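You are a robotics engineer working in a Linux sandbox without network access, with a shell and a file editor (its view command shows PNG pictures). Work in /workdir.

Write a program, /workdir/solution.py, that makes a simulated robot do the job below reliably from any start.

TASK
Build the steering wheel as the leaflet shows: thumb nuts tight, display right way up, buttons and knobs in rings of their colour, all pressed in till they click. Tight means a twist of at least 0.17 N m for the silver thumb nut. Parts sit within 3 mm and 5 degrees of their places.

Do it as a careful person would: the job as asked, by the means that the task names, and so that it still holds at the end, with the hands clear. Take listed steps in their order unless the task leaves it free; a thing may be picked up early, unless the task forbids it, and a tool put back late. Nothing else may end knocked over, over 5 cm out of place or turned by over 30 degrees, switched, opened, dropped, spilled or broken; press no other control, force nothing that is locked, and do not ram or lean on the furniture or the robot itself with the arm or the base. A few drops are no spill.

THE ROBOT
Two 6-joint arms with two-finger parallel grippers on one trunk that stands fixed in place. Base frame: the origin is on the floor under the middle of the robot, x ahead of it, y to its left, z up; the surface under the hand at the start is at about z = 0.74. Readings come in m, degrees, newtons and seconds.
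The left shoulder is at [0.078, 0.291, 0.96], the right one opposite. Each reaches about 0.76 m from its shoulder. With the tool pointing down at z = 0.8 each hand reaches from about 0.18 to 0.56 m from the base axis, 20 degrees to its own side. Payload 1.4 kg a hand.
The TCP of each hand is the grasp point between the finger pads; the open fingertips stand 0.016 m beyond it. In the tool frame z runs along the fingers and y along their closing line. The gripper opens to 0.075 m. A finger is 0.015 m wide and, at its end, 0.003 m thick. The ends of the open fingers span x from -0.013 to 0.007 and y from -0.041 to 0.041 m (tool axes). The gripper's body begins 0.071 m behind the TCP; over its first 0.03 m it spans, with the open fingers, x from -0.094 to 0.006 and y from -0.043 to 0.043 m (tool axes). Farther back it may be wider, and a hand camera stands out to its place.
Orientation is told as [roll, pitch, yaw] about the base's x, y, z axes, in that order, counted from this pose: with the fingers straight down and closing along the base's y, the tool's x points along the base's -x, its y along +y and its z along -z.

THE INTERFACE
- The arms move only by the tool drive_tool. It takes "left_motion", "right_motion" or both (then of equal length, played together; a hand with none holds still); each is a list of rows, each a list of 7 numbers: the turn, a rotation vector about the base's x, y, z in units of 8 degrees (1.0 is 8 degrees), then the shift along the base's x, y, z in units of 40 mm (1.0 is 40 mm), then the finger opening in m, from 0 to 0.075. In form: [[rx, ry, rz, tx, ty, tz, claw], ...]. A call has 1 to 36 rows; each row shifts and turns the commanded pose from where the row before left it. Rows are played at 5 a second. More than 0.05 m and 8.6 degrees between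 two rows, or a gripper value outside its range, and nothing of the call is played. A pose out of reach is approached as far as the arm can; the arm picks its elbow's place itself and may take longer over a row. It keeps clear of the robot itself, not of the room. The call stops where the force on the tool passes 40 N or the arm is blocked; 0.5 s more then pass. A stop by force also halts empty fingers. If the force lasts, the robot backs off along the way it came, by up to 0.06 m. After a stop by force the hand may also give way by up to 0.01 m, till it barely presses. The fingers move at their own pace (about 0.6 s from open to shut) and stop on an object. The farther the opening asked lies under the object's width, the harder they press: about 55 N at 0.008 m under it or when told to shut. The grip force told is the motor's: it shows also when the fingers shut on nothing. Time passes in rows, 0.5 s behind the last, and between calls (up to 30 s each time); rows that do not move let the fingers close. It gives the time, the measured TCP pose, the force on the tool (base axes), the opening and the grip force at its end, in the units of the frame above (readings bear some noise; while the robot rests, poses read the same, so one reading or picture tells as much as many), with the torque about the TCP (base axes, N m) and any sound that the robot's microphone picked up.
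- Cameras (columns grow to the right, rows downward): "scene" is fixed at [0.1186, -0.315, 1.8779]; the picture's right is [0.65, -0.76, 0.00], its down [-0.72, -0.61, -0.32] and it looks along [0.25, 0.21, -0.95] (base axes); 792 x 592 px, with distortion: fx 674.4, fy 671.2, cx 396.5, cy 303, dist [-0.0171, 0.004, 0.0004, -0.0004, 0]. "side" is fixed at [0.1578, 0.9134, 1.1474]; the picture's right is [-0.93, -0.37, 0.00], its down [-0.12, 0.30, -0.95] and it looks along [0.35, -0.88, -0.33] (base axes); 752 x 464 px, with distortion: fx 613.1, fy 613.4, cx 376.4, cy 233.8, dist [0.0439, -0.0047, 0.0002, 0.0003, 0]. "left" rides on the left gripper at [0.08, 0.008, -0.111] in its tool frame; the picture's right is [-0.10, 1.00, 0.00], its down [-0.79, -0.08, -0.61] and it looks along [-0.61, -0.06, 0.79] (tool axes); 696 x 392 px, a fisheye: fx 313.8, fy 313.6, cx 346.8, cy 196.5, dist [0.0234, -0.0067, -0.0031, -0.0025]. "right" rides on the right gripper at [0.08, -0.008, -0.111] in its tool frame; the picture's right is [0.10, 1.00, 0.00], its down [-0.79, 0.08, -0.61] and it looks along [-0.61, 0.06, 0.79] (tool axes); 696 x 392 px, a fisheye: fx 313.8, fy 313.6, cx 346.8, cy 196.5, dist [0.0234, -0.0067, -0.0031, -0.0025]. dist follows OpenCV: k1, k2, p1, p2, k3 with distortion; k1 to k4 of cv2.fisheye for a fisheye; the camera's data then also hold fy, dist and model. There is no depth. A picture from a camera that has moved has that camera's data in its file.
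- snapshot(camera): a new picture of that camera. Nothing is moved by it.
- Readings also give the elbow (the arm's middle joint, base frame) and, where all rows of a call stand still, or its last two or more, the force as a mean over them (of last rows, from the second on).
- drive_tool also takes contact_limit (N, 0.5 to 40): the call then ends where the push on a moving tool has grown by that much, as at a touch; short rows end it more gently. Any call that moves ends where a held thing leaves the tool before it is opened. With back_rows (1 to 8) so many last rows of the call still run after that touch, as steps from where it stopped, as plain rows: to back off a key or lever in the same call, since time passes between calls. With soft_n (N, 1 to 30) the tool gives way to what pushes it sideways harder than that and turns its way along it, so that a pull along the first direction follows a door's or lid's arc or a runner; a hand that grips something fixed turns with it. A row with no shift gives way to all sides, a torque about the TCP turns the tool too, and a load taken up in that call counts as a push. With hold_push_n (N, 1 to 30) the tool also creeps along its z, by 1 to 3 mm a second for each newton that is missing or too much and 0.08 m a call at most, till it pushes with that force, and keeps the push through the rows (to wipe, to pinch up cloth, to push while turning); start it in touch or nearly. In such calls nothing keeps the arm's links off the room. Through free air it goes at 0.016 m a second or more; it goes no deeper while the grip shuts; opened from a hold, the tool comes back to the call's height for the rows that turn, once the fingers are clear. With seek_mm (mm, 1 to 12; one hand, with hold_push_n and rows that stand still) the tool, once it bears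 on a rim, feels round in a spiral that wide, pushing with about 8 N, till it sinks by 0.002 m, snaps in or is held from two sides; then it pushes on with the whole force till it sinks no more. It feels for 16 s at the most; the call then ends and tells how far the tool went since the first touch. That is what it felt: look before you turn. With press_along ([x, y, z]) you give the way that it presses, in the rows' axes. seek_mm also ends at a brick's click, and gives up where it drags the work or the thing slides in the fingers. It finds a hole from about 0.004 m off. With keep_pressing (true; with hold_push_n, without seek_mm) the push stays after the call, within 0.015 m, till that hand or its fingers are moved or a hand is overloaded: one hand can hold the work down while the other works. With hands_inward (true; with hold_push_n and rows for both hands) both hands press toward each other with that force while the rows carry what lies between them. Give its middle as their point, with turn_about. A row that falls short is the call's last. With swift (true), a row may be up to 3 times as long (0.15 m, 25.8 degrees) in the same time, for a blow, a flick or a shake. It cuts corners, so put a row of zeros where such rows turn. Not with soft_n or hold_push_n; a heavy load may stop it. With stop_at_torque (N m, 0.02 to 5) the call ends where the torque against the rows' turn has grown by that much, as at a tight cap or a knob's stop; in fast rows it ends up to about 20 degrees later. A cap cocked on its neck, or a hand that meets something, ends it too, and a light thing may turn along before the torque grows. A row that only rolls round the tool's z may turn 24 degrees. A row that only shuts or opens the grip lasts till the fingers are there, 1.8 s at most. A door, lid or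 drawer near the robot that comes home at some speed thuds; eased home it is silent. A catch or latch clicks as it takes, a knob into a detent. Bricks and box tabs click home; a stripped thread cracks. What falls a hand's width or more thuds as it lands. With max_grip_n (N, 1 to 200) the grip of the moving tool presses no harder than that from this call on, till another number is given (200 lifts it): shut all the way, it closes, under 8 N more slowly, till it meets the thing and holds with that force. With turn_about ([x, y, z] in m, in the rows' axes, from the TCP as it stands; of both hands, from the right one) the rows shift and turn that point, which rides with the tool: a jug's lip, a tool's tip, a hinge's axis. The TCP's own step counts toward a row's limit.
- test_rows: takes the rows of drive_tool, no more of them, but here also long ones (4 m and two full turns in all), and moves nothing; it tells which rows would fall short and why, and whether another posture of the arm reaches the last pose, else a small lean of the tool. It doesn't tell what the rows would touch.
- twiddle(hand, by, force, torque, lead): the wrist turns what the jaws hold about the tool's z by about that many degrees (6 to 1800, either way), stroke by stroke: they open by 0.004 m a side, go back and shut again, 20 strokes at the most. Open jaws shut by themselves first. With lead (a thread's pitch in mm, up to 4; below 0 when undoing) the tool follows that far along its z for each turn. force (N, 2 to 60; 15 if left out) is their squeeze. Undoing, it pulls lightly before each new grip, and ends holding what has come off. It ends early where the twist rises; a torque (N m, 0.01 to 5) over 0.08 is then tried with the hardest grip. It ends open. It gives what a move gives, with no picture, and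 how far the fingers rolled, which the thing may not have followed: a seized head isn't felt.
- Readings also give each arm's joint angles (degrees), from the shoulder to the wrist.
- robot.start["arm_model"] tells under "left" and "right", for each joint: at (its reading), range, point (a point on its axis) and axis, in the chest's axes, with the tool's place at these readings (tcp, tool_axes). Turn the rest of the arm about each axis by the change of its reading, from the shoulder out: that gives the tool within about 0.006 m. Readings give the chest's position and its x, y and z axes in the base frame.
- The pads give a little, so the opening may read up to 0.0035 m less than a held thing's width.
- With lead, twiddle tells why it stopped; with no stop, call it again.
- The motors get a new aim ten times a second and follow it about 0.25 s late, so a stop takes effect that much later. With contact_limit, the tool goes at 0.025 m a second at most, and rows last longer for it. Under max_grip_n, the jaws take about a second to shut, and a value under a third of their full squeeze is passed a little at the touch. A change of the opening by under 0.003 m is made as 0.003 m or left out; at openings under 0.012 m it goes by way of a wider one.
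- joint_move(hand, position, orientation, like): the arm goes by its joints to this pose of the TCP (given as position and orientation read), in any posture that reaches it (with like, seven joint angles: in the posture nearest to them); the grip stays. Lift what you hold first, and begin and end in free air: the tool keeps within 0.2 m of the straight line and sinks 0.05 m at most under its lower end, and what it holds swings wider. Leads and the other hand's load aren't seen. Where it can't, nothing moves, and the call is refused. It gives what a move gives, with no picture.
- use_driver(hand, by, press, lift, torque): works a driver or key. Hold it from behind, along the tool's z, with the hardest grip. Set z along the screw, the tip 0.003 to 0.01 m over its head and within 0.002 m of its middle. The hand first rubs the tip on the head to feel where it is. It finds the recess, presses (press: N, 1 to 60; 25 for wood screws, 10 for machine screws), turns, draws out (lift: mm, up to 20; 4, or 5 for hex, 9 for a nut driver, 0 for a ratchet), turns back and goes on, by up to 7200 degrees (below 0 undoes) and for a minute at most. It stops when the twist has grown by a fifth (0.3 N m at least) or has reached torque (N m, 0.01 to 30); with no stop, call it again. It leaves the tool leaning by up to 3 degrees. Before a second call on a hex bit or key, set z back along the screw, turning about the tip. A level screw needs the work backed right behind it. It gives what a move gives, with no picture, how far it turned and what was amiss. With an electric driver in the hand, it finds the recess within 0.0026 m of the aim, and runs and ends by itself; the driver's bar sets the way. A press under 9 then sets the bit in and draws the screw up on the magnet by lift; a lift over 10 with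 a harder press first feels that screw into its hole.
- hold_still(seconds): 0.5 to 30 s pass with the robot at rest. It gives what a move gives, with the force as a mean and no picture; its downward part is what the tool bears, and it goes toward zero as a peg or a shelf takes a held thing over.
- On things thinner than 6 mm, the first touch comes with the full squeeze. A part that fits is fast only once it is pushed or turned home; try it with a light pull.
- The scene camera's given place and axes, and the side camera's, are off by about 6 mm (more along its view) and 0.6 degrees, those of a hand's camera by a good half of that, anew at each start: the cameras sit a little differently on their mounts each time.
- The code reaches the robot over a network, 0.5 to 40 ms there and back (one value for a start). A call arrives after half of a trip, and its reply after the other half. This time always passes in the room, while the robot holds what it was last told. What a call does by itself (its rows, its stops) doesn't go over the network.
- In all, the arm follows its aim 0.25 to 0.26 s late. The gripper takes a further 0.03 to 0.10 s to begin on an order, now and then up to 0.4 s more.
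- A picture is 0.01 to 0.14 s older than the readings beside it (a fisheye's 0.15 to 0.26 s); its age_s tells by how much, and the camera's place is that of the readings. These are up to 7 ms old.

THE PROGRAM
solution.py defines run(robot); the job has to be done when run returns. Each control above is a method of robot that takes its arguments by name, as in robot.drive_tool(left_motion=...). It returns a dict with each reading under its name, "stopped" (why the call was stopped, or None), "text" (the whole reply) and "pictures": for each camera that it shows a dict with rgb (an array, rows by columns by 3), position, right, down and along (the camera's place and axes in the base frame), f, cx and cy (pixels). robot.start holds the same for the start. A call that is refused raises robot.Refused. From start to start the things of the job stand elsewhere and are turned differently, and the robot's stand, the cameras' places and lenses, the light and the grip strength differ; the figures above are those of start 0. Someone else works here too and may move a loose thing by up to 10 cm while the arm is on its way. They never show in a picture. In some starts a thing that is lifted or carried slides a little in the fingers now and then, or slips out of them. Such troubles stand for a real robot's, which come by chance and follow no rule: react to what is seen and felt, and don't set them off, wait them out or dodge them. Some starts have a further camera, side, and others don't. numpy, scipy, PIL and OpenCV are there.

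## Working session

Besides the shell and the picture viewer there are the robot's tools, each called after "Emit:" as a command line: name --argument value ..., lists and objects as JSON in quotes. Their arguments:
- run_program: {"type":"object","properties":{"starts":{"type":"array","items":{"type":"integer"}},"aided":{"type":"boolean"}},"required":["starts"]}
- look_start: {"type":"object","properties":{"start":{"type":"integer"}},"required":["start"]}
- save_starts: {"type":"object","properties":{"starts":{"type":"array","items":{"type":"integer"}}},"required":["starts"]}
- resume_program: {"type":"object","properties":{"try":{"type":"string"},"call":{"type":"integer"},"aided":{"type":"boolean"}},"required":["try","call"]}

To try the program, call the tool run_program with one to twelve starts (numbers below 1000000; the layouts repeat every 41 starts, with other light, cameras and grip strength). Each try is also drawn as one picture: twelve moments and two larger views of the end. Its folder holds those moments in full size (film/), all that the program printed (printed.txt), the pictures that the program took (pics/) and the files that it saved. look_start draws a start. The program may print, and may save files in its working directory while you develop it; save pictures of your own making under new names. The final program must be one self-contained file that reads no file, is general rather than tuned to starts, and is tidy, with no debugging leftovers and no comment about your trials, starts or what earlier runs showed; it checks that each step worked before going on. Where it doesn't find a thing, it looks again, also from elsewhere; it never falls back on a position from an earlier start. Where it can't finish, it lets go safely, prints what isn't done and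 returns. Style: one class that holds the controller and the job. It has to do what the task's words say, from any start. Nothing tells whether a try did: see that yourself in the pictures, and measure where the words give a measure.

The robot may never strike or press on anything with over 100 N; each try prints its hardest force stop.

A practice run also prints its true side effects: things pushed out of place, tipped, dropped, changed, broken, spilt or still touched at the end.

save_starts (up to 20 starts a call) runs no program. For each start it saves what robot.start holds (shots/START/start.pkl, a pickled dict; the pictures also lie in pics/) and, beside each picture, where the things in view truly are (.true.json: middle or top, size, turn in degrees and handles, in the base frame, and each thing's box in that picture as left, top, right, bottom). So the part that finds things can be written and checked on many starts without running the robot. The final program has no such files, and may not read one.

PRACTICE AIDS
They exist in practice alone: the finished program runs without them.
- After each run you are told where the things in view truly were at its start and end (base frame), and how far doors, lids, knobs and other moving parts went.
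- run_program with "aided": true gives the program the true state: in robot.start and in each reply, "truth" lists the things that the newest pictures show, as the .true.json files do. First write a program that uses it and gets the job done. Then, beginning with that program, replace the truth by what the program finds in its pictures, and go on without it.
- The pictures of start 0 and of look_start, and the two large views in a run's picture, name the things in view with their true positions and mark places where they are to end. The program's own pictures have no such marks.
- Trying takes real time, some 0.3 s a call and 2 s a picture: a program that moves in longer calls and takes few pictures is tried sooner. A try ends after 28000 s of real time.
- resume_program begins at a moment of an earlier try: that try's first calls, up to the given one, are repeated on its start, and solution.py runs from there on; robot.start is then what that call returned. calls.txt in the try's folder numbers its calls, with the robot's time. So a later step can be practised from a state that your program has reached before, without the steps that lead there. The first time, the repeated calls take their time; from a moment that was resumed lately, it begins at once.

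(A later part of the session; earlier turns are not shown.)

View /workdir/v/a.png

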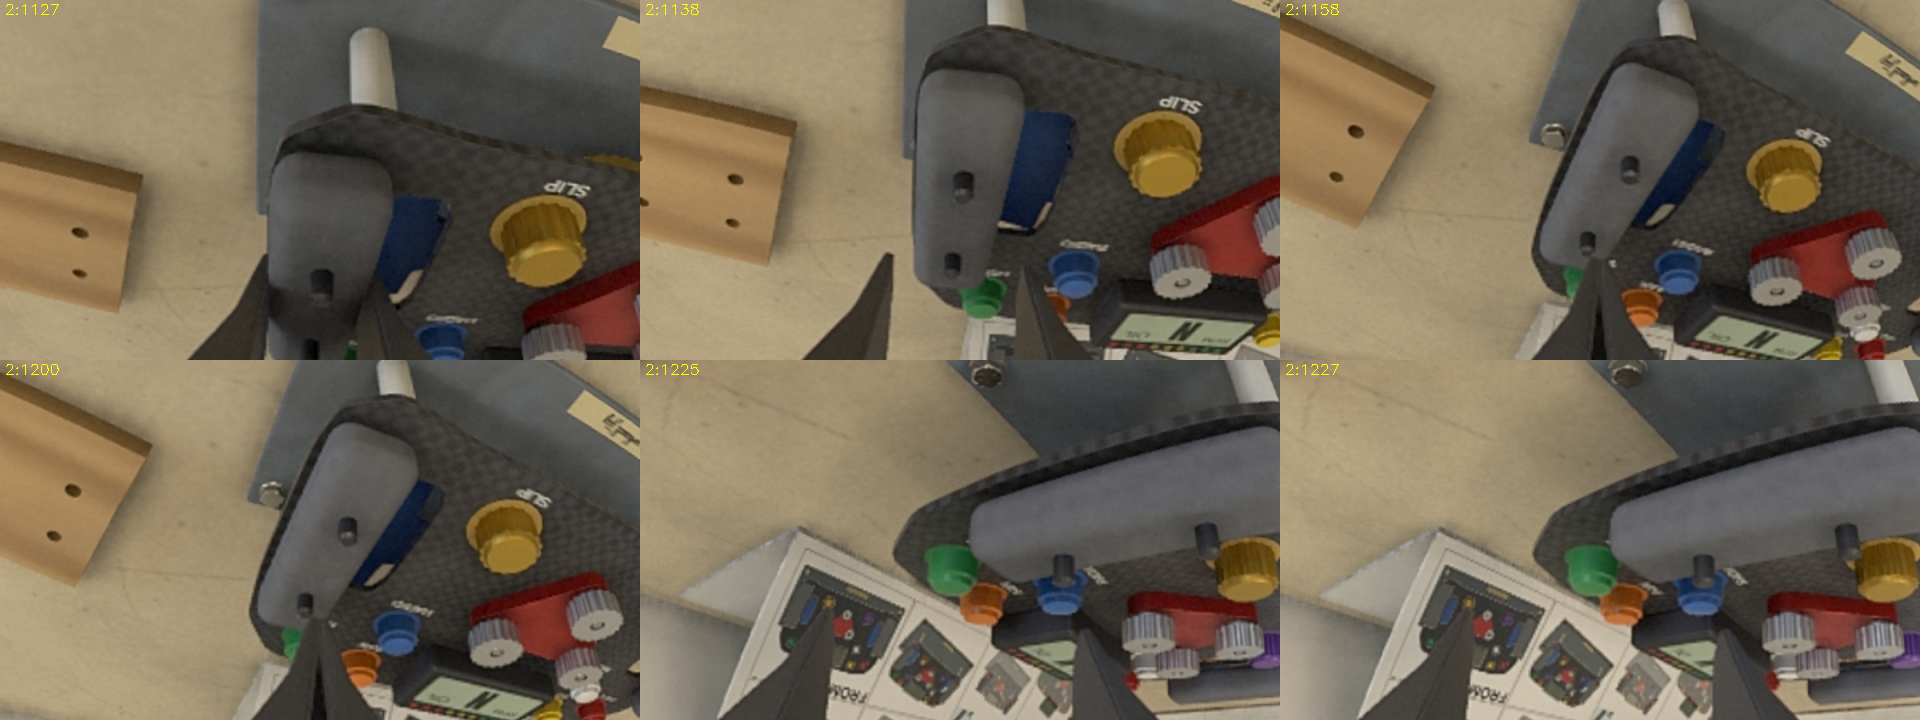

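```bash
cd /workdir && grep -n "right grip" runs/029_start2/log.txt | head -30 | sed 's/  */ /g' | cut -c1-130; dev/L 029 2 43 75 150 | grep "plan\|====" ; ls runs/029_start2/s00[4-9]*.pkl runs/029_start2/s110*.pkl | xargs -n1 basename | tr '\n' ' '; dev/L 029 5 700 880 170 | grep "orange\|HEARD\|height_over\|seen_at\|press\|{'hold" | cut -c1-150 | head -50
```

```text
21:[3] spot s right grip 0.85 p0.86 e0.99 r0 [689 -3 748 95 0] 
76:[43] ==== right grip aside t90
80:[46] spot r right grip 0.89 p0.91 e0.98 r0 [686 -12 748 94 0] 
83:[48] see r right grip ok 0.96 n167 [ 0.5 -0.3 0. -0.1 -0.1 -0. ] sd [0.9 0.9 0.6 0.2 0.2 0.5] 
87:[52] see r right grip ok 1.00 n177 [-0.3 -0.1 -0.7 0.1 0.1 0.1] sd [3.4 4.3 5.2 0.4 0.7 0.6] 
89:[55] see r right grip ok 0.96 n170 [0.2 0.1 0.4 0. 0.1 0.1] sd [2. 2.6 3.3 0.3 0.5 0.4] 
94:[61] see r right grip ok 0.50/0.47 n134 [-2. 1.3 1.9 3. -1.2 0. ] sd [1.5 1.5 1.5 3. 3. 3. ] 
98:[63] see r right grip ok 0.47/0.45 n132 [ 0.4 -0.1 -0. 0.1 -0. -0. ] sd [1.3 0.6 0.5 0.8 0.5 1.1] 
1417:[1098] ==== right grip t2198
1422:[1101] spot r right grip 0.66 p0.74 e0.88 r0 [ 531 -175 748 -161 0] 
1426:[1103] see r right grip NO 0.38/0.38 n133 [ 0.6 4.8 -1.5 -0.1 -0. -0.2] sd [0.8 0.8 0.6 0.2 0.2 0.4] 
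1427:[1103] spot r right grip 0.80 p0.90 e0.88 r0 [ 530 -167 748 19 0] 
1431:[1106] see r right grip ok 0.84/0.84 n170 [ 4.3 -3.6 -6.5 -0.4 0.3 0.1] sd [3.4 3.3 3.4 0.4 0.6 0.6] 
1433:[1108] see r right grip ok 0.93 n192 [ 0.3 -0.5 -2.2 0. 0.1 0. ] sd [1.9 1.7 2. 0.4 0.4 0.3] 
1438:[1113] see r right grip ok 0.87 n149 [ 0.7 0.2 -0.7 0.1 -0.2 -0.1] sd [1.5 1.1 1.5 1.7 2.9 1.5] 
1441:[1116] see r right grip ok 0.88 n148 [ 0.2 -0. -0. -0.2 0.2 0. ] sd [1. 0.3 0.8 0.8 0.5 0.3] 
1445:[1119] see r right grip ok 0.96 n148 [ 0.2 0. -0.2 0.1 -0.1 -0.1] sd [0.9 0.2 0.7 0.6 0.5 0.3] 
1449:[1122] see r right grip ok 0.89 n148 [ 0.1 -0. -0.1 -0. -0. 0. ] sd [0.8 0.2 0.6 0.5 0.5 0.3] 
1455:[1127] see r right grip ok 0.83/0.85 n146 [ 0.3 0. -0.2 0.2 0.2 0.1] sd [0.7 0.2 0.6 0.5 0.5 0.3] 
1492:[1158] TROUBLE in advance the right grip did not click
1495:[1159] ==== right grip t2284
1516:[1179] TROUBLE in advance the right grip did not click
1519:[1180] ==== right grip t2309
[43] ==== right grip aside t90
[43] plan -> right cost 3.79 tool [683 -40 764 72 44 -24] rel pitch 49 w36.8 ROUGH 21 -24
[48] plan -> right cost 3.72 tool [683 -40 764 72 44 -24] rel pitch 49 w36.4 ROUGH 20 -24
[61] plan_load -> sqFalse w31.4 place [490 -216 748 20 0] tool [464 -225 767 -1 41 -24]
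[68] ==== paddle bar t132
[68] plan -> left cost 0.35 tool [410 455 774 -13 24 0] rel pitch 24 w20.0 seat
s0046.pkl s0048.pkl s0052.pkl s0055.pkl s0061.pkl s0063.pkl s0071.pkl s0073.pkl s0076.pkl s0078.pkl s0080.pkl s0082.pkl s0084.pkl s0086.pkl s0089.pkl s0091.pkl s0096.pkl s0099.pkl s1101.pkl s1103.pkl s1106.pkl s1108.pkl [700] d r n6 t1404 [554 -161 818 15 54 0] e110 {'hold_push_n': 3} F [-3.3 -1. 3.4] tz -0.02 w16.6 g60 
[701] see r orange button NO 0.26/0.21 n34 [0.1 0. -0.1 -0. 0.1 -0.] sd [0.8 0.3 0.3 0.4 0.7 1.5] | true [559 -160 804] y-180 t1 bel-true [2.4 0.6 -0.
[701] height_over_seat -> 1.3
[701] press 
[708] d r n6 t1414 [555 -160 817 15 54 0] e109 {'hold_push_n': 2} F [-7.1 -1.7 6.2] tz -0.01 w16.2 g60 
[709] d r n1 t1415 [555 -160 817 15 54 0] e109 F [-0.4 -0.3 -0.1] tz -0.03 w27.4 g0 HEARD snap 
[711] seen_at_seat -> (([0.1, -0.1, 0.1, -0.3, 0.9, 0.]), '| true [560 -159 802] y-180 t0 bel-true [2. 0.2 0.3] y-90 t0')
[711] press_home 
[719] d r n7 t1427 [560 -160 832 15 24 0] e59 {'hold_push_n': 3} F [-0.2 0. 0.9] tz -0.02 w0.0 g42 
[720] d r n6 t1429 [560 -160 832 15 24 0] e59 {'hold_push_n': 3} F [-2.3 -0.3 4.6] tz -0.02 w0.0 g42 
[720] press 
[730] seen_at_seat -> (([0. , -0.1, 0.5, 0.2, 0. , 0.]), '| true [560 -159 802] y-180 t0 bel-true [2. 0.2 0.3] y-90 t0')
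[730] TROUBLE in advance the orange button did not click
[756] d r n9 t1487 [542 9 826 -30 65 0] e57 {'hold_push_n': 3} F [-0.7 0.1 2.7] tz -0.03 w16.6 g60 
[757] d r n6 t1489 [542 9 826 -30 65 0] e57 {'hold_push_n': 3} F [-1.4 0. 4.2] tz 0.06 w16.6 g61 
[758] height_over_seat -> 12.2
[759] d r n2 t1505 [544 9 816 -32 70 3] e59 {'hold_push_n': 8, 'seek_mm': 5} F [1.6 -0.4 8.] tz 0.01 w16.6 g60 row 2: it sank and bears again, or is h
[760] height_over_seat -> 3.1
[760] press 
[767] d r n6 t1514 [544 8 815 -33 71 3] e59 {'hold_push_n': 2} F [-1.1 -1.4 3.3] tz -0.01 w16.6 g60 
[770] seen_at_seat -> (([0.2, -0.4, 1.4, 0.5, -0.7, -0.]), '| true [548 4 804] y151 t0 bel-true [4. 0.2 -1.3] y-90 t0')
[770] press_home 
[778] d r n7 t1530 [549 3 832 30 36 0] e59 {'hold_push_n': 3} F [-1.6 -0.9 5.] tz 0.01 w0.0 g41 
[779] d r n6 t1532 [549 3 834 30 36 0] e59 {'hold_push_n': 3} F [-2.7 -1.6 5.5] tz -0.06 w0.0 g42 
[779] press 
[782] d r n3 t1535 [546 1 827 30 35 0] e60 F [-4.8 -4. 23.5] tz -0.05 w0.0 g41 HEARD snap 
[786] seen_at_seat -> (([-0. , -0. , 0.2, -0.5, 0.1, -0.]), '| true [549 4 803] y152 t0 bel-true [3.1 0.2 -0.3] y-90 t0')
[804] d r n8 t1576 [363 -280 763 80 28 0] e124 {'hold_push_n': 3} F [-0.3 0. 0.8] tz -0.05 w16.6 g60 
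[805] d r n6 t1578 [363 -280 757 80 28 0] e124 {'hold_push_n': 3} F [-0.1 0.1 0.6] tz 0.0 w16.6 g60 
[806] d r n6 t1580 [362 -279 756 79 28 0] e124 {'hold_push_n': 3} F [-0.6 -0.6 5.4] tz -0.01 w16.6 g60 
[830] d r n9 t1620 [545 -195 816 15 57 0] e117 {'hold_push_n': 3} F [-1.5 -0.4 3.1] tz 0.02 w16.6 g60 
[831] d r n6 t1622 [544 -195 818 15 57 0] e117 {'hold_push_n': 3} F [-3. -0.9 3.] tz 0.02 w16.6 g60 
[832] height_over_seat -> 1.5
[832] press 
[836] d r n3 t1628 [539 -195 808 15 57 0] e119 F [-5.8 -1.1 21.9] tz 0.03 w16.6 g60 HEARD snap 
[838] d r n6 t1631 [545 -193 816 15 57 0] e117 {'hold_push_n': 2} F [-6.7 -1.8 6.1] tz 0.03 w16.6 g60 
[841] seen_at_seat -> (([-0. , 0.2, -1. , 0.3, -0. , -0.1]), '| true [549 -192 803] y162 t0 bel-true [3. 0.1 -0.8] y-90 t0')
[841] ==== orange button t1634
[841] press_home 
[849] d r n7 t1645 [560 -160 832 15 23 0] e58 {'hold_push_n': 3} F [-0.3 -0.2 1.1] tz 0.02 w0.0 g42 
[850] d r n6 t1647 [560 -160 832 15 23 0] e58 {'hold_push_n': 3} F [-2.3 -0.9 3.6] tz 0.0 w0.0 g42 
[850] press 
[860] seen_at_seat -> (([0. , -0.1, 0.6, 0.1, -0. , 0.]), '| true [560 -159 802] y-180 t0 bel-true [2.1 0.1 0.2] y-90 t0')
[860] TROUBLE in advance the orange button did not click
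[861] ==== orange button t1659
[861] press_home 
[869] d r n7 t1668 [561 -160 832 15 24 0] e59 {'hold_push_n': 3} F [-0.3 -0.1 1.4] tz 0.01 w0.0 g0 
[870] d r n6 t1670 [562 -159 832 15 24 0] e59 {'hold_push_n': 3} F [-2. -0.5 3.4] tz -0.03 w0.0 g0 
[870] press 
[880] seen_at_seat -> (([0.1, -0.1, 0.6, -0. , -0.1, 0.]), '| true [560 -159 802] y-180 t0 bel-true [2.1 0.1 0.2] y-90 t0')
```

```bash
cd /workdir && dev/M 029 2 55 61 63 1101 1103 1106 cols=3 w=640 raw=1 crop=148,0,548,260;  dev/L 029 2 55 68 170 | grep " d "
```

```text
[56] d r n5 t112 [683 -38 778 72 45 -25] e44 {'contact_limit': 15} F [-4.4 -1.3 2.3] tz 0.0 w44.9 g0 
[57] d r n6 t114 [685 -39 765 72 44 -24] e41 {'contact_limit': 15} F [-3.9 -0.4 1.6] tz 0.01 w44.9 g0 
[58] d r n1 t115 [686 -39 767 72 45 -24] e40 F [-1.9 -0.8 3.2] tz 0.0 w31.4 g55 
[59] d r n7 t117 [684 -40 793 72 44 -24] e39 F [1.8 0.7 -1.4] tz -0.01 w31.4 g55 
[62] d r n16 t123 [461 -225 798 1 40 -24] e124 F [0.1 -1. 0.] tz 0.06 w31.4 g54 
[64] d r n7 t125 [463 -226 779 0 41 -24] e124 {'contact_limit': 15} F [-0.6 -0.7 1.] tz 0.01 w31.4 g54 
[65] d r n8 t128 [463 -227 766 0 41 -25] e124 {'hold_push_n': 3} F [-2.3 0.6 3.8] tz 0.01 w31.4 g54 
[66] d r n6 t129 [463 -227 767 0 41 -25] e124 {'hold_push_n': 3} F [-1.6 1.6 3.5] tz 0.01 w31.4 g53 
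[67] d r n1 t130 [464 -226 767 -1 41 -25] e124 F [-0.2 0.1 0.9] tz -0.02 w42.2 g0 
[68] d r n6 t132 [467 -208 801 0 42 -24] e121 F [0.5 -0.7 -1.] tz 0.03 w42.2 g0 
```

View /workdir/v/a.png

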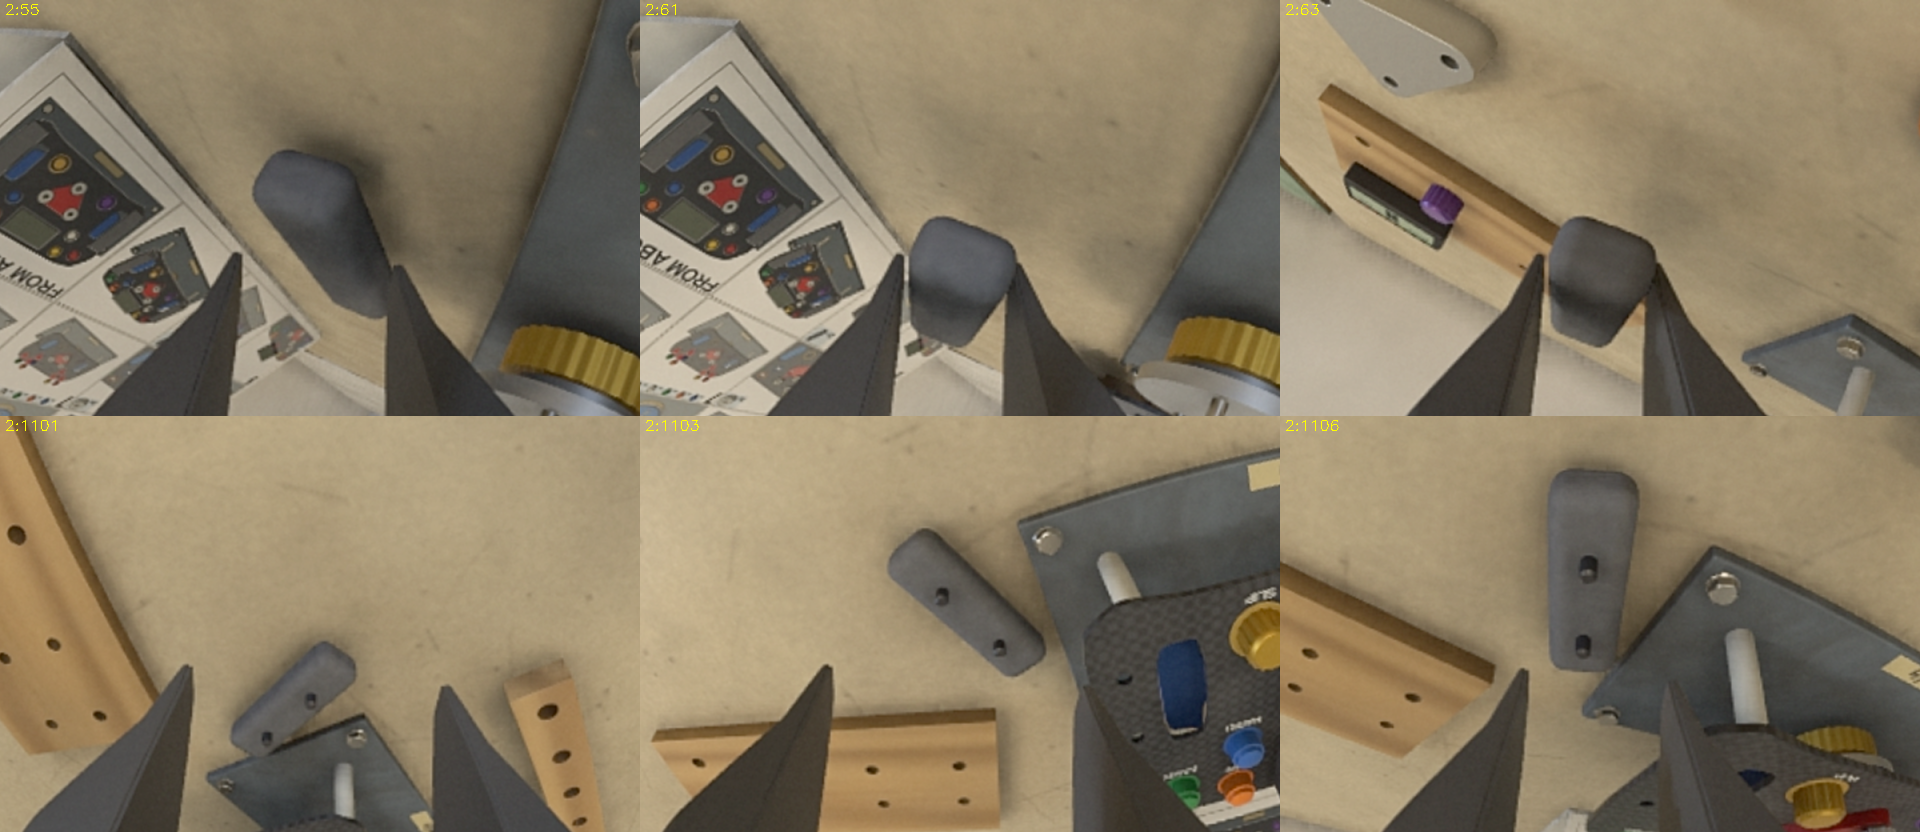

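```bash
cd /workdir && dev/K 029 5 954 1035 190 | grep -v "see . tray\|see . rack" | head -50; echo ......; dev/K 029 35 911 995 190 | grep -v "see . tray\|see . rack" | head -60
```

```text
[954] seen_at_seat -> (([0. , -0. , 0.2, -0.7, -0.7, -0.2]), '| true [451 -149 805] y72 t0 bel-true [3.1 1.1 0.3] y-90 t0')
[954] ==== display t1788
[954] plan -> right cost 1.57 tool [573 -426 771 -76 36 0] rel pitch 36 w44.0 relay
[957] spot r display 1.01 p1.02 e0.99 r-1 [575 -430 751 -76 0] | true [571 -431 756] y-76 t0 bel-true [3.6 0.6 -0.7] y-76 t0
[959] see r display ok 0.97  | true [571 -431 756] y-76 t0 bel-true [3.5 -0. -0.6] y-76 t0
[959] plan -> right cost 1.57 tool [573 -426 770 -76 36 0] rel pitch 36 w44.0 relay
[963] see r display ok 0.95  | true [571 -431 756] y-76 t0 bel-true [3.5 -0. -0.7] y-76 t0
[966] see r display ok 0.95  | true [571 -431 756] y-76 t0 bel-true [3.6 -0. -0.7] y-76 t0
[972] see r display ok 0.79/0.80  | true [569 -431 784] y-76 t0 bel-true [4.3 -2.7 1.1] y-77 t0
[972] plan_load -> sqTrue w43.2 place [400 198 748 40 0] tool [395 195 765 40 36 0]
[972] lay_down 
[975] see r display ok 0.86  | true [397 191 780] y39 t0 bel-true [5.3 3.7 6.7] y39 t0
[977] d r n8 [397 196 784 40 37 0] e54 P3 F [-0.7 -1. 3.1] w43.2 g60 
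[977] release 
[979] ==== display t1833
[979] plan -> left cost 0.59 tool [396 193 767 48 44 4] rel pitch 44 w45.8 seat
[982] spot l display 0.66 p0.81 e0.80 r0 [391 206 748 45 0] | true [392 201 752] y45 t22 bel-true [-1.3 4.6 -0.] y45 t0
[984] see l display ok 0.68/0.69  | true [392 201 752] y45 t22 bel-true [1.6 3.2 -0.1] y45 t0
[984] plan -> left cost 0.60 tool [390 199 767 53 44 4] rel pitch 44 w45.8 seat
[987] see l display NO 0.18/0.33  | true [392 201 752] y45 t22 bel-true [1.6 3.2 -0.1] y45 t0
[989] see l display NO 0.30/0.33  | true [392 201 752] y45 t22 bel-true [1.6 3.2 -0.1] y45 t0
[989] TROUBLE in approach the display does not show under the fingers
[989] recover 
[990] ==== display t1858
[990] plan -> left cost 0.80 tool [372 182 767 45 44 4] rel pitch 44 w44.8 seat
[992] spot l display 0.66 p0.82 e0.80 r0 [391 205 748 45 0] | true [392 201 752] y45 t22 bel-true [-1. 4.2 -0.] y45 t0
[994] see l display ok 0.65/0.66  | true [392 201 752] y45 t22 bel-true [1.9 3. -0.1] y45 t0
[994] plan -> left cost 0.80 tool [372 182 767 45 44 4] rel pitch 44 w44.8 seat
[997] see l display ok 0.56/0.56  | true [392 201 752] y45 t22 bel-true [-0.1 3.8 -0.1] y45 t0
[999] see l display ok 0.54/0.54  | true [392 201 752] y45 t22 bel-true [0.1 4.1 -0.1] y45 t0
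[1004] see l display ok WIDE 0.51/0.64  | true [393 201 783] y45 t22 bel-true [2.5 1.7 1.3] y45 t21
[1004] plan_load -> sqTrue w45.4 place [418 126 748 -100 0] tool [419 158 766 -99 45 24]
[1004] lay_down 
[1006] see l display NO 0.43/0.51  | true [417 131 783] y-98 t2 bel-true [1.4 -0.6 -0.2] y-99 t1
[1008] d l n8 [423 157 765 -99 46 25] e135 P3 F [-0.3 0.6 2.2] w45.4 g59 
[1009] d l n6 [423 157 765 -99 46 25] e135 P3 F [-0.6 0.5 3.6] w45.4 g58 
[1009] release 
[1011] ==== display t1897
[1011] plan -> right cost 0.43 tool [416 124 769 80 30 -6] rel pitch 31 w45.2 seat
[1015] spot r display 0.86 p0.89 e0.97 r0 [426 134 748 -99 0] | true [423 126 752] y-99 t0 bel-true [3.5 8.1 0.] y-99 t0
[1018] see r display ok 1.00  | true [423 126 752] y-99 t0 bel-true [3.9 6.4 0.] y-100 t0
[1018] plan -> right cost 0.45 tool [425 130 768 72 30 -4] rel pitch 30 w45.8 seat
[1021] see r display ok 0.98  | true [423 126 752] y-99 t0 bel-true [3. 5.5 0.] y-99 t0
[1023] see r display ok 0.96  | true [423 126 752] y-99 t0 bel-true [2.3 5.2 0.] y-99 t0
[1028] see r display ok 0.88  | true [423 128 778] y-107 t3 bel-true [2.5 5.6 4.1] y-107 t3
[1028] plan_load -> sqTrue w43.6 place [418 -432 748 160 0] tool [414 -431 766 -21 30 -1]
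[1028] lay_down 
[1029] d r n24 [466 74 880 64 30 -4] e52 F [0.8 0.3 0.1] w0.0 g46 row 5: the held thing left the tool 
[1029] TROUBLE in drive the display slipped out of the fingers
[1029] recover 
......
[911] seen_at_seat -> (([-0. , -0. , 0.4, -0.3, 0.4, -0.]), '| true [551 -50 805] y-98 t0 bel-true [2.2 -2.3 0.2] y-90 t0')
[911] ==== display t1951
[911] plan -> right cost 3.13 tool [700 -360 771 -48 44 8] rel pitch 45 w48.9 ROUGH -15 8
[914] spot r display 0.97 p1.01 e0.96 r-1 [705 -366 751 -63 0] | true [703 -364 756] y-63 t0 bel-true [2.3 -1.7 -0.5] y-63 t0
[917] see r display ok 0.96  | true [703 -364 756] y-63 t0 bel-true [3.1 -1.8 -0.7] y-63 t0
[917] plan -> right cost 3.16 tool [701 -361 770 -36 44 4] rel pitch 44 w58.1 ROUGH -27 4
[921] see r display ok 0.93  | true [703 -364 756] y-63 t0 bel-true [3.6 -1.7 -0.8] y-63 t0
[924] see r display ok 0.88  | true [703 -364 756] y-63 t0 bel-true [3.8 -1.7 -0.9] y-63 t0
[930] see r display ok WIDE 0.63/0.71  | true [710 -368 782] y-38 t1 bel-true [2.6 -2.8 2.3] y-38 t0
[930] plan_load -> sqTrue w44.0 place [544 -414 748 -100 0] tool [546 -403 767 -99 45 4]
[930] lay_down 
[932] see r display NO 0.07/0.13  | true [546 -410 784] y-100 t2 bel-true [-1.4 -4. 1.] y-100 t1
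[934] d r n8 [546 -405 767 -99 45 4] e62 P3 F [-0.9 -0.2 0.7] w43.9 g57 
[935] d r n6 [546 -405 767 -99 45 4] e62 P3 F [-0.4 0.5 4.1] w43.9 g57 
[935] release 
[937] ==== display t1992
[937] plan -> right cost 2.05 tool [534 -443 767 72 44 -18] rel pitch 47 w47.8 seat
[939] spot r display 0.83 p0.86 e0.96 r0 [545 -416 748 -100 0] | true [544 -413 752] y-100 t0 bel-true [0.9 -2.8 -0.] y-100 t0
[941] see r display ok 0.96  | true [544 -413 752] y-100 t0 bel-true [1.4 -4. -0.1] y-100 t0
[941] plan -> right cost 2.07 tool [536 -446 767 72 44 -18] rel pitch 47 w47.8 seat
[944] see r display ok 0.86  | true [544 -413 752] y-100 t0 bel-true [0.9 -0.7 -0.2] y-101 t0
[946] see r display ok 0.86  | true [544 -413 752] y-100 t0 bel-true [0.9 0.2 -0.2] y-101 t0
[951] see r display ok 0.69/0.72  | true [543 -412 780] y-103 t2 bel-true [0.5 -2.1 2.5] y-104 t2
[951] plan_load -> sqTrue w46.3 seat
[954] see r display ok 0.70/0.72  | true [645 1 851] y-90 t1 bel-true [3.3 0.6 1.7] y-90 t1
[954] look_at_work -> (([-4.6, 0.3, 44.4]), 'tilt 1.7')
[957] see r display ok 0.67/0.70  | true [646 -2 827] y-90 t1 bel-true [2.1 -0.3 0.8] y-90 t2
[957] look_at_work -> (([-4.2, -2.5, 20.5]), 'tilt 1.8')
[960] see r display ok 0.66/0.69  | true [650 -4 821] y-91 t1 bel-true [1. 2. -0.4] y-91 t1
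[960] look_at_work -> (([0.1, -3.6, 14.6]), 'tilt 0.9')
[963] TROUBLE in insert the display cannot be brought over its seat
[963] recover 
[964] plan_load -> sqTrue w46.3 place [508 -324 748 180 0] tool [477 -320 766 -5 45 -21]
[964] lay_down 
[966] see r display ok 0.63/0.69  | true [502 -317 787] y-179 t1 bel-true [3.9 -4.1 -0.4] y-179 t1
[968] d r n8 [478 -318 771 -5 46 -21] e133 P3 F [-0.9 -0.1 1.8] w46.1 g57 
[969] d r n6 [478 -320 768 -5 47 -21] e133 P3 F [-1.1 -0.4 2.5] w46.3 g56 
[970] d r n6 [479 -320 767 -6 47 -21] e133 P3 F [-1.3 -0.3 2.9] w46.2 g56 
[971] d r n6 [480 -321 765 -6 48 -21] e133 P3 F [-1.2 -0.1 2.8] w46.3 g57 
[971] release 
[973] ==== display t2059
[973] plan -> right cost 1.70 tool [477 -320 768 -8 48 -16] rel pitch 50 w47.7 seat
[975] spot r display 0.55 p0.76 e0.71 r0 [510 -320 748 -172 0] | true [508 -323 758] y-177 t15 bel-true [2.3 2.7 -6.] y-172 t0
[977] see r display NO -0.07/-0.07  | true [508 -323 758] y-177 t15 bel-true [2.3 2.7 -6.] y-172 t0
[977] spot r display 0.63 p0.83 e0.75 r0 [511 -326 748 177 0] | true [508 -323 758] y-177 t15 bel-true [3.4 -2.9 -6.] y177 t0
[977] plan -> right cost 1.70 tool [480 -320 768 -11 48 -16] rel pitch 50 w47.7 seat
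[980] see r display ok 0.55/0.61  | true [508 -323 758] y-177 t15 bel-true [1.3 -3.6 -6.2] y177 t0
[982] see r display NO 0.38/0.38  | true [508 -323 758] y-177 t15 bel-true [1.3 -3.6 -6.2] y177 t0
[984] see r display NO 0.37/0.46  | true [508 -323 758] y-177 t15 bel-true [1.3 -3.6 -6.2] y177 t0
[984] TROUBLE in approach the display does not show under the fingers
[984] recover 
[985] ==== display t2079
[985] plan -> right cost 2.02 tool [507 -327 764 0 16 0] rel pitch 16 w44.0 ROUGH 3 0
[987] spot r display 0.54 p0.74 e0.71 r0 [511 -320 748 -172 0] | true [508 -323 758] y-177 t15 bel-true [2.6 2.5 -6.] y-172 t0
[989] see r display NO -0.05/-0.03  | true [508 -323 758] y-177 t15 bel-true [2.6 2.5 -6.] y-172 t0
[989] spot r display 0.64 p0.83 e0.75 r0 [511 -325 748 177 0] | true [508 -323 758] y-177 t15 bel-true [2.7 -2.3 -6.] y177 t0
[989] plan -> right cost 2.02 tool [511 -325 765 -6 0 0] rel pitch 0 w44.1 ROUGH -3 0
[992] see r display NO 0.20/0.20  | true [508 -323 758] y-177 t15 bel-true [2.7 -2.3 -6.] y177 t0
[994] see r display NO 0.37/0.37  | true [508 -323 758] y-177 t15 bel-true [2.7 -2.3 -6.] y177 t0
[994] TROUBLE in approach the display does not show under the fingers
```

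```bash
cd /workdir && dev/L 029 35 957 963 190 | grep " d "; dev/L 029 5 1028 1064 190 | grep "spot\|search" | cut -c1-150; dev/M 029 5 975 982 984 1028 1032 35:975 977 982 960 cols=3 w=640 raw=1 crop=98,0,598,300; ls runs/029_start5/s10[3-6]*.pkl | xargs -n1 basename | tr '\n' ' '
```

```text
[958] d r n4 t2032 [647 -32 834 85 44 -21] e46 {'contact_limit': 15} F [4.4 2. -1.2] tz 0.02 w46.2 g56 
[961] d r n6 t2036 [647 -32 834 85 45 -20] e46 {'contact_limit': 15} F [2.6 0.9 0.5] tz 0.03 w46.2 g56 
[962] d r n4 t2038 [646 -32 828 85 45 -20] e48 {'contact_limit': 15} F [0.2 0.3 -1.3] tz 0.0 w46.2 g56 
[963] d r n5 t2039 [651 -30 839 85 46 -21] e46 {'contact_limit': 15} F [-3.5 -1.2 -1.3] tz -0.02 w46.2 g56 
[1030] search ['display']
[1064] search -> ['missing', 'display']
s1032.pkl s1034.pkl s1036.pkl s1038.pkl s1040.pkl s1041.pkl s1043.pkl s1045.pkl s1047.pkl s1050.pkl s1052.pkl s1055.pkl s1057.pkl s1058.pkl s1060.pkl s1062.pkl s1064.pkl s1067.pkl s1069.pkl 
```

View /workdir/v/a.png

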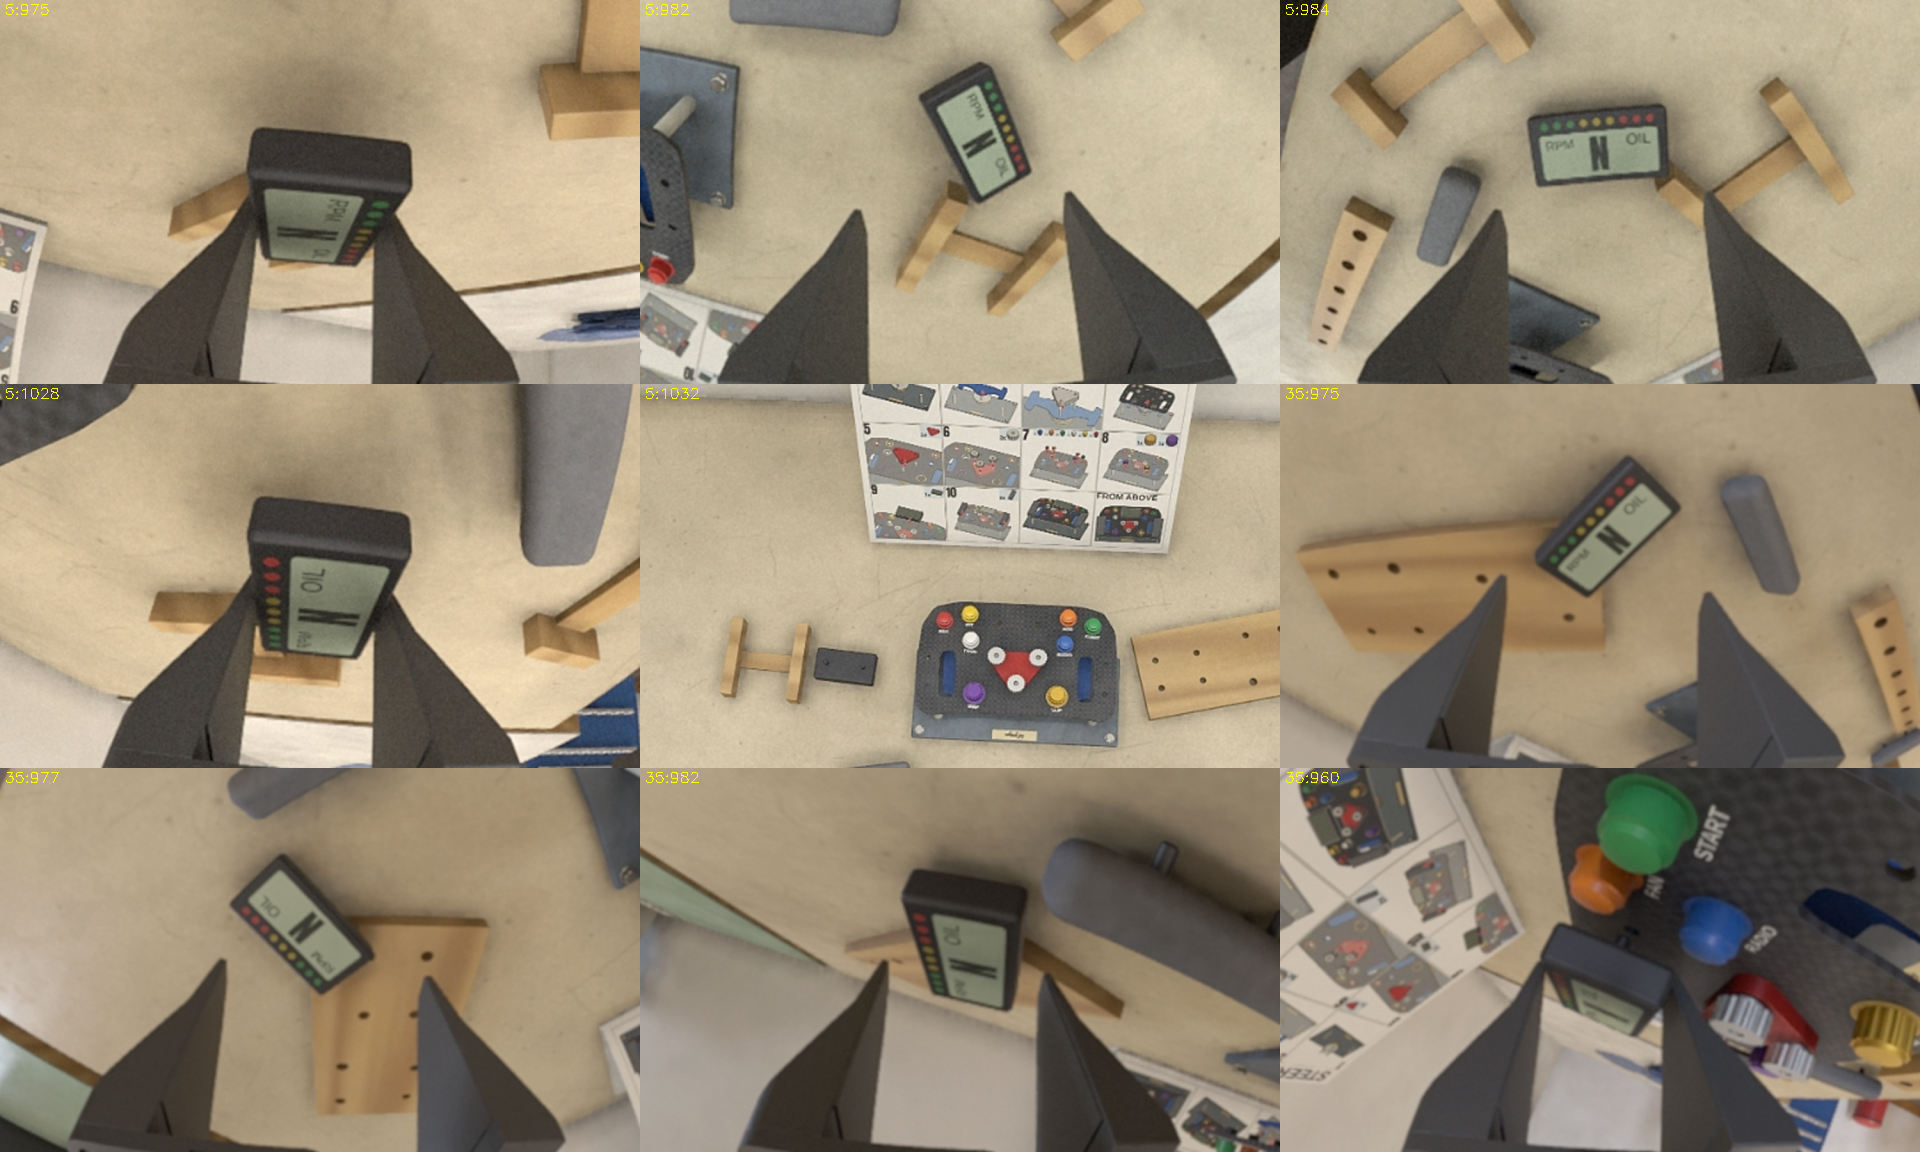

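```bash
cd /workdir && dev/L 029 35 951 963 150 | grep " d "; sed -n 961,964p runs/029_start35/calls.txt | cut -c1-300; echo; dev/L 029 49 600 613 175 | grep -v "see . rack\|see . wheel"; dev/L 029 49 733 786 175 | grep " d \|plan \|TROUB" | grep -B3 -A0 "TROUB\|plan ->" | grep -v "^--" | cut -c1-150 | tail -32
```

```text
[952] d r n18 t2025 [648 -32 871 85 44 -20] e36 F [0.1 -0.1 -0.2] tz 0.02 w46.3 g57 
[955] d r n7 t2029 [644 -33 842 85 44 -19] e43 {'contact_limit': 15} F [4.6 1. -1.] tz 0.02 w46.2 g57 
[958] d r n4 t2032 [647 -32 834 85 44 -21] e46 {'contact_limit': 15} F [4.4 2. -1.2] tz 0.02 w46.2 g56 
[961] d r n6 t2036 [647 -32 834 85 45 -20] e46 {'contact_limit': 15} F [2.6 0.9 0.5] tz 0.03 w46.2 g56 
[962] d r n4 t2038 [646 -32 828 85 45 -20] e48 {'contact_limit': 15} F [0.2 0.3 -1.3] tz 0.0 w46.2 g56 
[963] d r n5 t2039 [651 -30 839 85 46 -21] e46 {'contact_limit': 15} F [-3.5 -1.2 -1.3] tz -0.02 w46.2 g56 
961 2036.4 s drive_tool
962 2037.8 s drive_tool
963 2039.3 s drive_tool
964 2041.0 s drive_tool

[600] seen_at_seat -> (([-0.1, -0.1, -1.5, 0.1, -0.4, -0.1]), '| true [473 -157 803] y-123 t0 bel-true [1.9 0.4 -0.7] y-89 t0')
[600] ==== yellow button t1188
[600] plan -> left cost 3.02 tool [186 79 758 -36 -16 -16] rel pitch 106 w17.8 ROUGH 16 -0
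[601] d r n20 t1194 [171 -562 973 -71 8 0] e100 F [1. -0.7 -0.4] tz -0.01 w0.0 g39 
[602] d l n21 t1199 [204 69 823 -16 -20 0] e106 F [-1.5 1. 0.2] tz -0.02 w74.7 g0 
[603] spot l yellow button 0.67 p0.77 e0.73 r0 [184 75 749 147 90] | true [183 76 749] y-27 t73 bel-true [0.5 -0.7 -0.] y147 t90
[604] d l n23 t1205 [216 115 849 -136 20 -1] e134 F [-0.5 0.3 1.3] tz 0.03 w74.7 g0 
[605] spot l yellow button 0.76 p0.78 e0.95 r1 [185 75 749 156 73] | true [183 76 749] y-27 t73 bel-true [1.8 -1.1 -0.3] y156 t73
[605] plan -> left cost 2.55 tool [183 75 758 -24 -17 0] rel pitch 90 w18.0 relay
[606] d l n1 t1209 [213 115 848 -137 20 -1] e133 F [-1.1 0.8 -0.1] tz 0.03 w31.1 g0 
[607] d l n23 t1214 [183 76 873 -25 -17 -1] e107 F [-0.1 -0.3 1.3] tz -0.01 w31.1 g0 {'left hand out of reach, ': "row 19 (row 19: the arm would meet the robot's body; short b
[608] see l yellow button ok 0.89 n63 [-3.8 1.8 -0.8 -1.5 2.9 -2.1] sd [3.4 3.6 2. 7.4 3.3 3.] | true [183 76 749] y-27 t73 bel-true [1.5 -1.2 -0.3] y162 t72
[609] d l n19 t1215 [185 74 873 -24 -17 -1] e107 {'contact_limit': 15} F [0.3 -0.7 0.2] tz -0.02 w31.1 g0 {'left hand out of reach, ': "row 2 (row 2: the arm would meet the ro
[610] see l yellow button ok 0.80/0.80 n75 [-0.1 0.1 -0.1 0.9 -0.1 -0.7] sd [0.6 0.6 1.7 6.2 2.8 2.3] | true [183 76 749] y-27 t73 bel-true [1.5 -1.2 -0.3] y159 t71
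[611] d l n21 t1216 [186 74 873 -24 -17 -1] e107 {'contact_limit': 15} F [0.6 -0.2 -0.4] tz -0.03 w31.1 g0 {'left hand out of reach, ': "row 1 (row 1: the arm would meet the r
[612] d l n27 t1217 [186 74 873 -24 -17 -1] e107 {'contact_limit': 15} F [0.7 -0.9 -0.6] tz -0.04 w31.1 g0 {'left hand out of reach, ': "row 1 (row 1: the arm would meet the r
[612] TROUBLE in pick the fingers met something beside the yellow button
[612] recover 
[613] d l n6 t1218 [186 73 909 -24 -16 -1] e103 F [0.2 -0.4 -0.7] tz -0.02 w31.1 g0 
[613] ==== orange button t1218
[613] plan -> right cost 2.49 tool [207 -349 756 -24 -32 4] rel pitch 89 w25.5 ROUGH 2 -84
[746] plan -> right cost 3.19 tool [184 75 758 -27 -19 0] rel pitch 90 w18.0 relay
[747] d l n29 t1457 [172 562 970 70 8 0] e100 F [0.8 0.9 0.8] tz -0.02 w28.6 g0 
[748] d r n32 t1464 [228 27 841 132 30 0] e111 F [0.1 0. 1.6] tz -0.03 w74.9 g0 
[750] d r n10 t1467 [182 15 909 88 11 0] e103 F [0.7 1.3 0.3] tz 0.01 w74.9 g0 
[751] plan -> right cost 3.27 tool [183 76 759 -27 -18 0] rel pitch 90 w18.0 relay
[755] d r n19 t1478 [183 74 873 -26 -17 0] e95 {'contact_limit': 15} F [0.2 0.3 0.6] tz 0.02 w31.0 g0 {'right hand out of reach,': "row 1 (row 1: the 
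[757] d r n21 t1479 [183 74 873 -26 -17 0] e95 {'contact_limit': 15} F [-0.1 0.1 0.] tz 0.0 w31.0 g0 {'right hand out of reach,': "row 1 (row 1: the a
[758] d r n28 t1480 [183 74 873 -26 -17 0] e95 {'contact_limit': 15} F [-0.5 -0.5 0.3] tz -0.02 w31.0 g0 {'right hand out of reach,': "row 2 (row 2: t
[758] TROUBLE in pick the fingers met something beside the yellow button
[759] d r n6 t1482 [184 74 910 -26 -17 0] e90 F [1. 0.3 -1.2] tz 0.03 w31.0 g0 
[759] plan -> right cost 2.77 tool [199 -6 758 144 44 8] rel pitch 90 w25.6 ROUGH -6 82
[760] d r n27 t1490 [216 -28 859 140 10 1] e116 F [-0.1 -0.2 1.] tz -0.01 w74.5 g0 
[762] d r n23 t1496 [216 -1 820 22 -20 0] e85 F [-0.3 -0.4 0.7] tz 0.04 w74.5 g0 
[763] plan -> right cost 2.79 tool [199 -6 758 144 44 8] rel pitch 92 w25.8 ROUGH -7 81
[767] d r n8 t1506 [202 -3 780 144 43 8] e112 {'contact_limit': 15} F [-0.4 0.5 1.3] tz -0.04 w37.4 g0 
[769] d r n5 t1507 [202 -3 778 144 44 8] e113 {'contact_limit': 15} F [-0.9 0.4 0.2] tz 0.04 w37.4 g0 {'right hand out of reach,': "row 2 (row 2: the 
[770] d r n8 t1508 [202 -3 778 144 44 8] e113 {'contact_limit': 15} F [-0.2 0.6 1.1] tz -0.01 w37.4 g0 {'right hand out of reach,': "row 2 (row 2: the
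[770] TROUBLE in pick the fingers met something beside the green button
[771] d r n6 t1510 [205 2 813 144 44 7] e110 F [-0.2 0.5 -1.1] tz 0.02 w37.4 g0 
[772] d r n8 t1512 [206 3 884 144 44 7] e103 F [1.7 1.1 0.2] tz -0.05 w37.4 g0 
[772] plan -> left cost 3.30 tool [190 77 762 -120 30 -20] rel pitch 92 w24.9 ROUGH 1 -87
[773] d r n33 t1523 [170 -562 970 -69 9 0] e102 F [-0.3 1.1 -0.8] tz 0.02 w37.4 g0 
[774] d l n21 t1528 [205 73 823 -17 -20 1] e106 F [-0.4 -0.2 0.5] tz -0.05 w75.1 g0 
[776] d l n22 t1533 [216 116 850 -136 19 0] e134 F [-0.3 -0.3 0.7] tz 0.01 w75.1 g0 
[777] plan -> left cost 3.20 tool [190 77 762 -120 30 -20] rel pitch 93 w24.9 ROUGH 3 -86
[781] d l n7 t1543 [197 73 782 -120 30 -20] e124 {'contact_limit': 15} F [0.2 0.8 0.7] tz 0.0 w34.9 g0 
[783] d l n5 t1544 [196 74 778 -120 30 -20] e124 {'contact_limit': 15} F [0.7 0.4 1.1] tz -0.03 w34.9 g0 {'left hand out of reach, ': "row 3 (row 3: t
[784] d l n7 t1545 [196 74 778 -120 30 -20] e124 {'contact_limit': 15} F [0.5 0.4 1.4] tz -0.08 w34.9 g0 {'left hand out of reach, ': "row 2 (row 2: t
[784] TROUBLE in pick the fingers met something beside the yellow button
[785] d l n6 t1547 [207 66 812 -119 30 -20] e119 F [0.7 0.1 -1.3] tz 0.01 w34.9 g0 
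[786] d l n8 t1549 [207 67 880 -119 30 -20] e112 F [0.2 0.1 -1.3] tz 0.02 w34.9 g0 
[786] plan -> left cost 2.94 tool [193 -5 758 -12 -16 4] rel pitch 91 w26.6 ROUGH -4 -70
```

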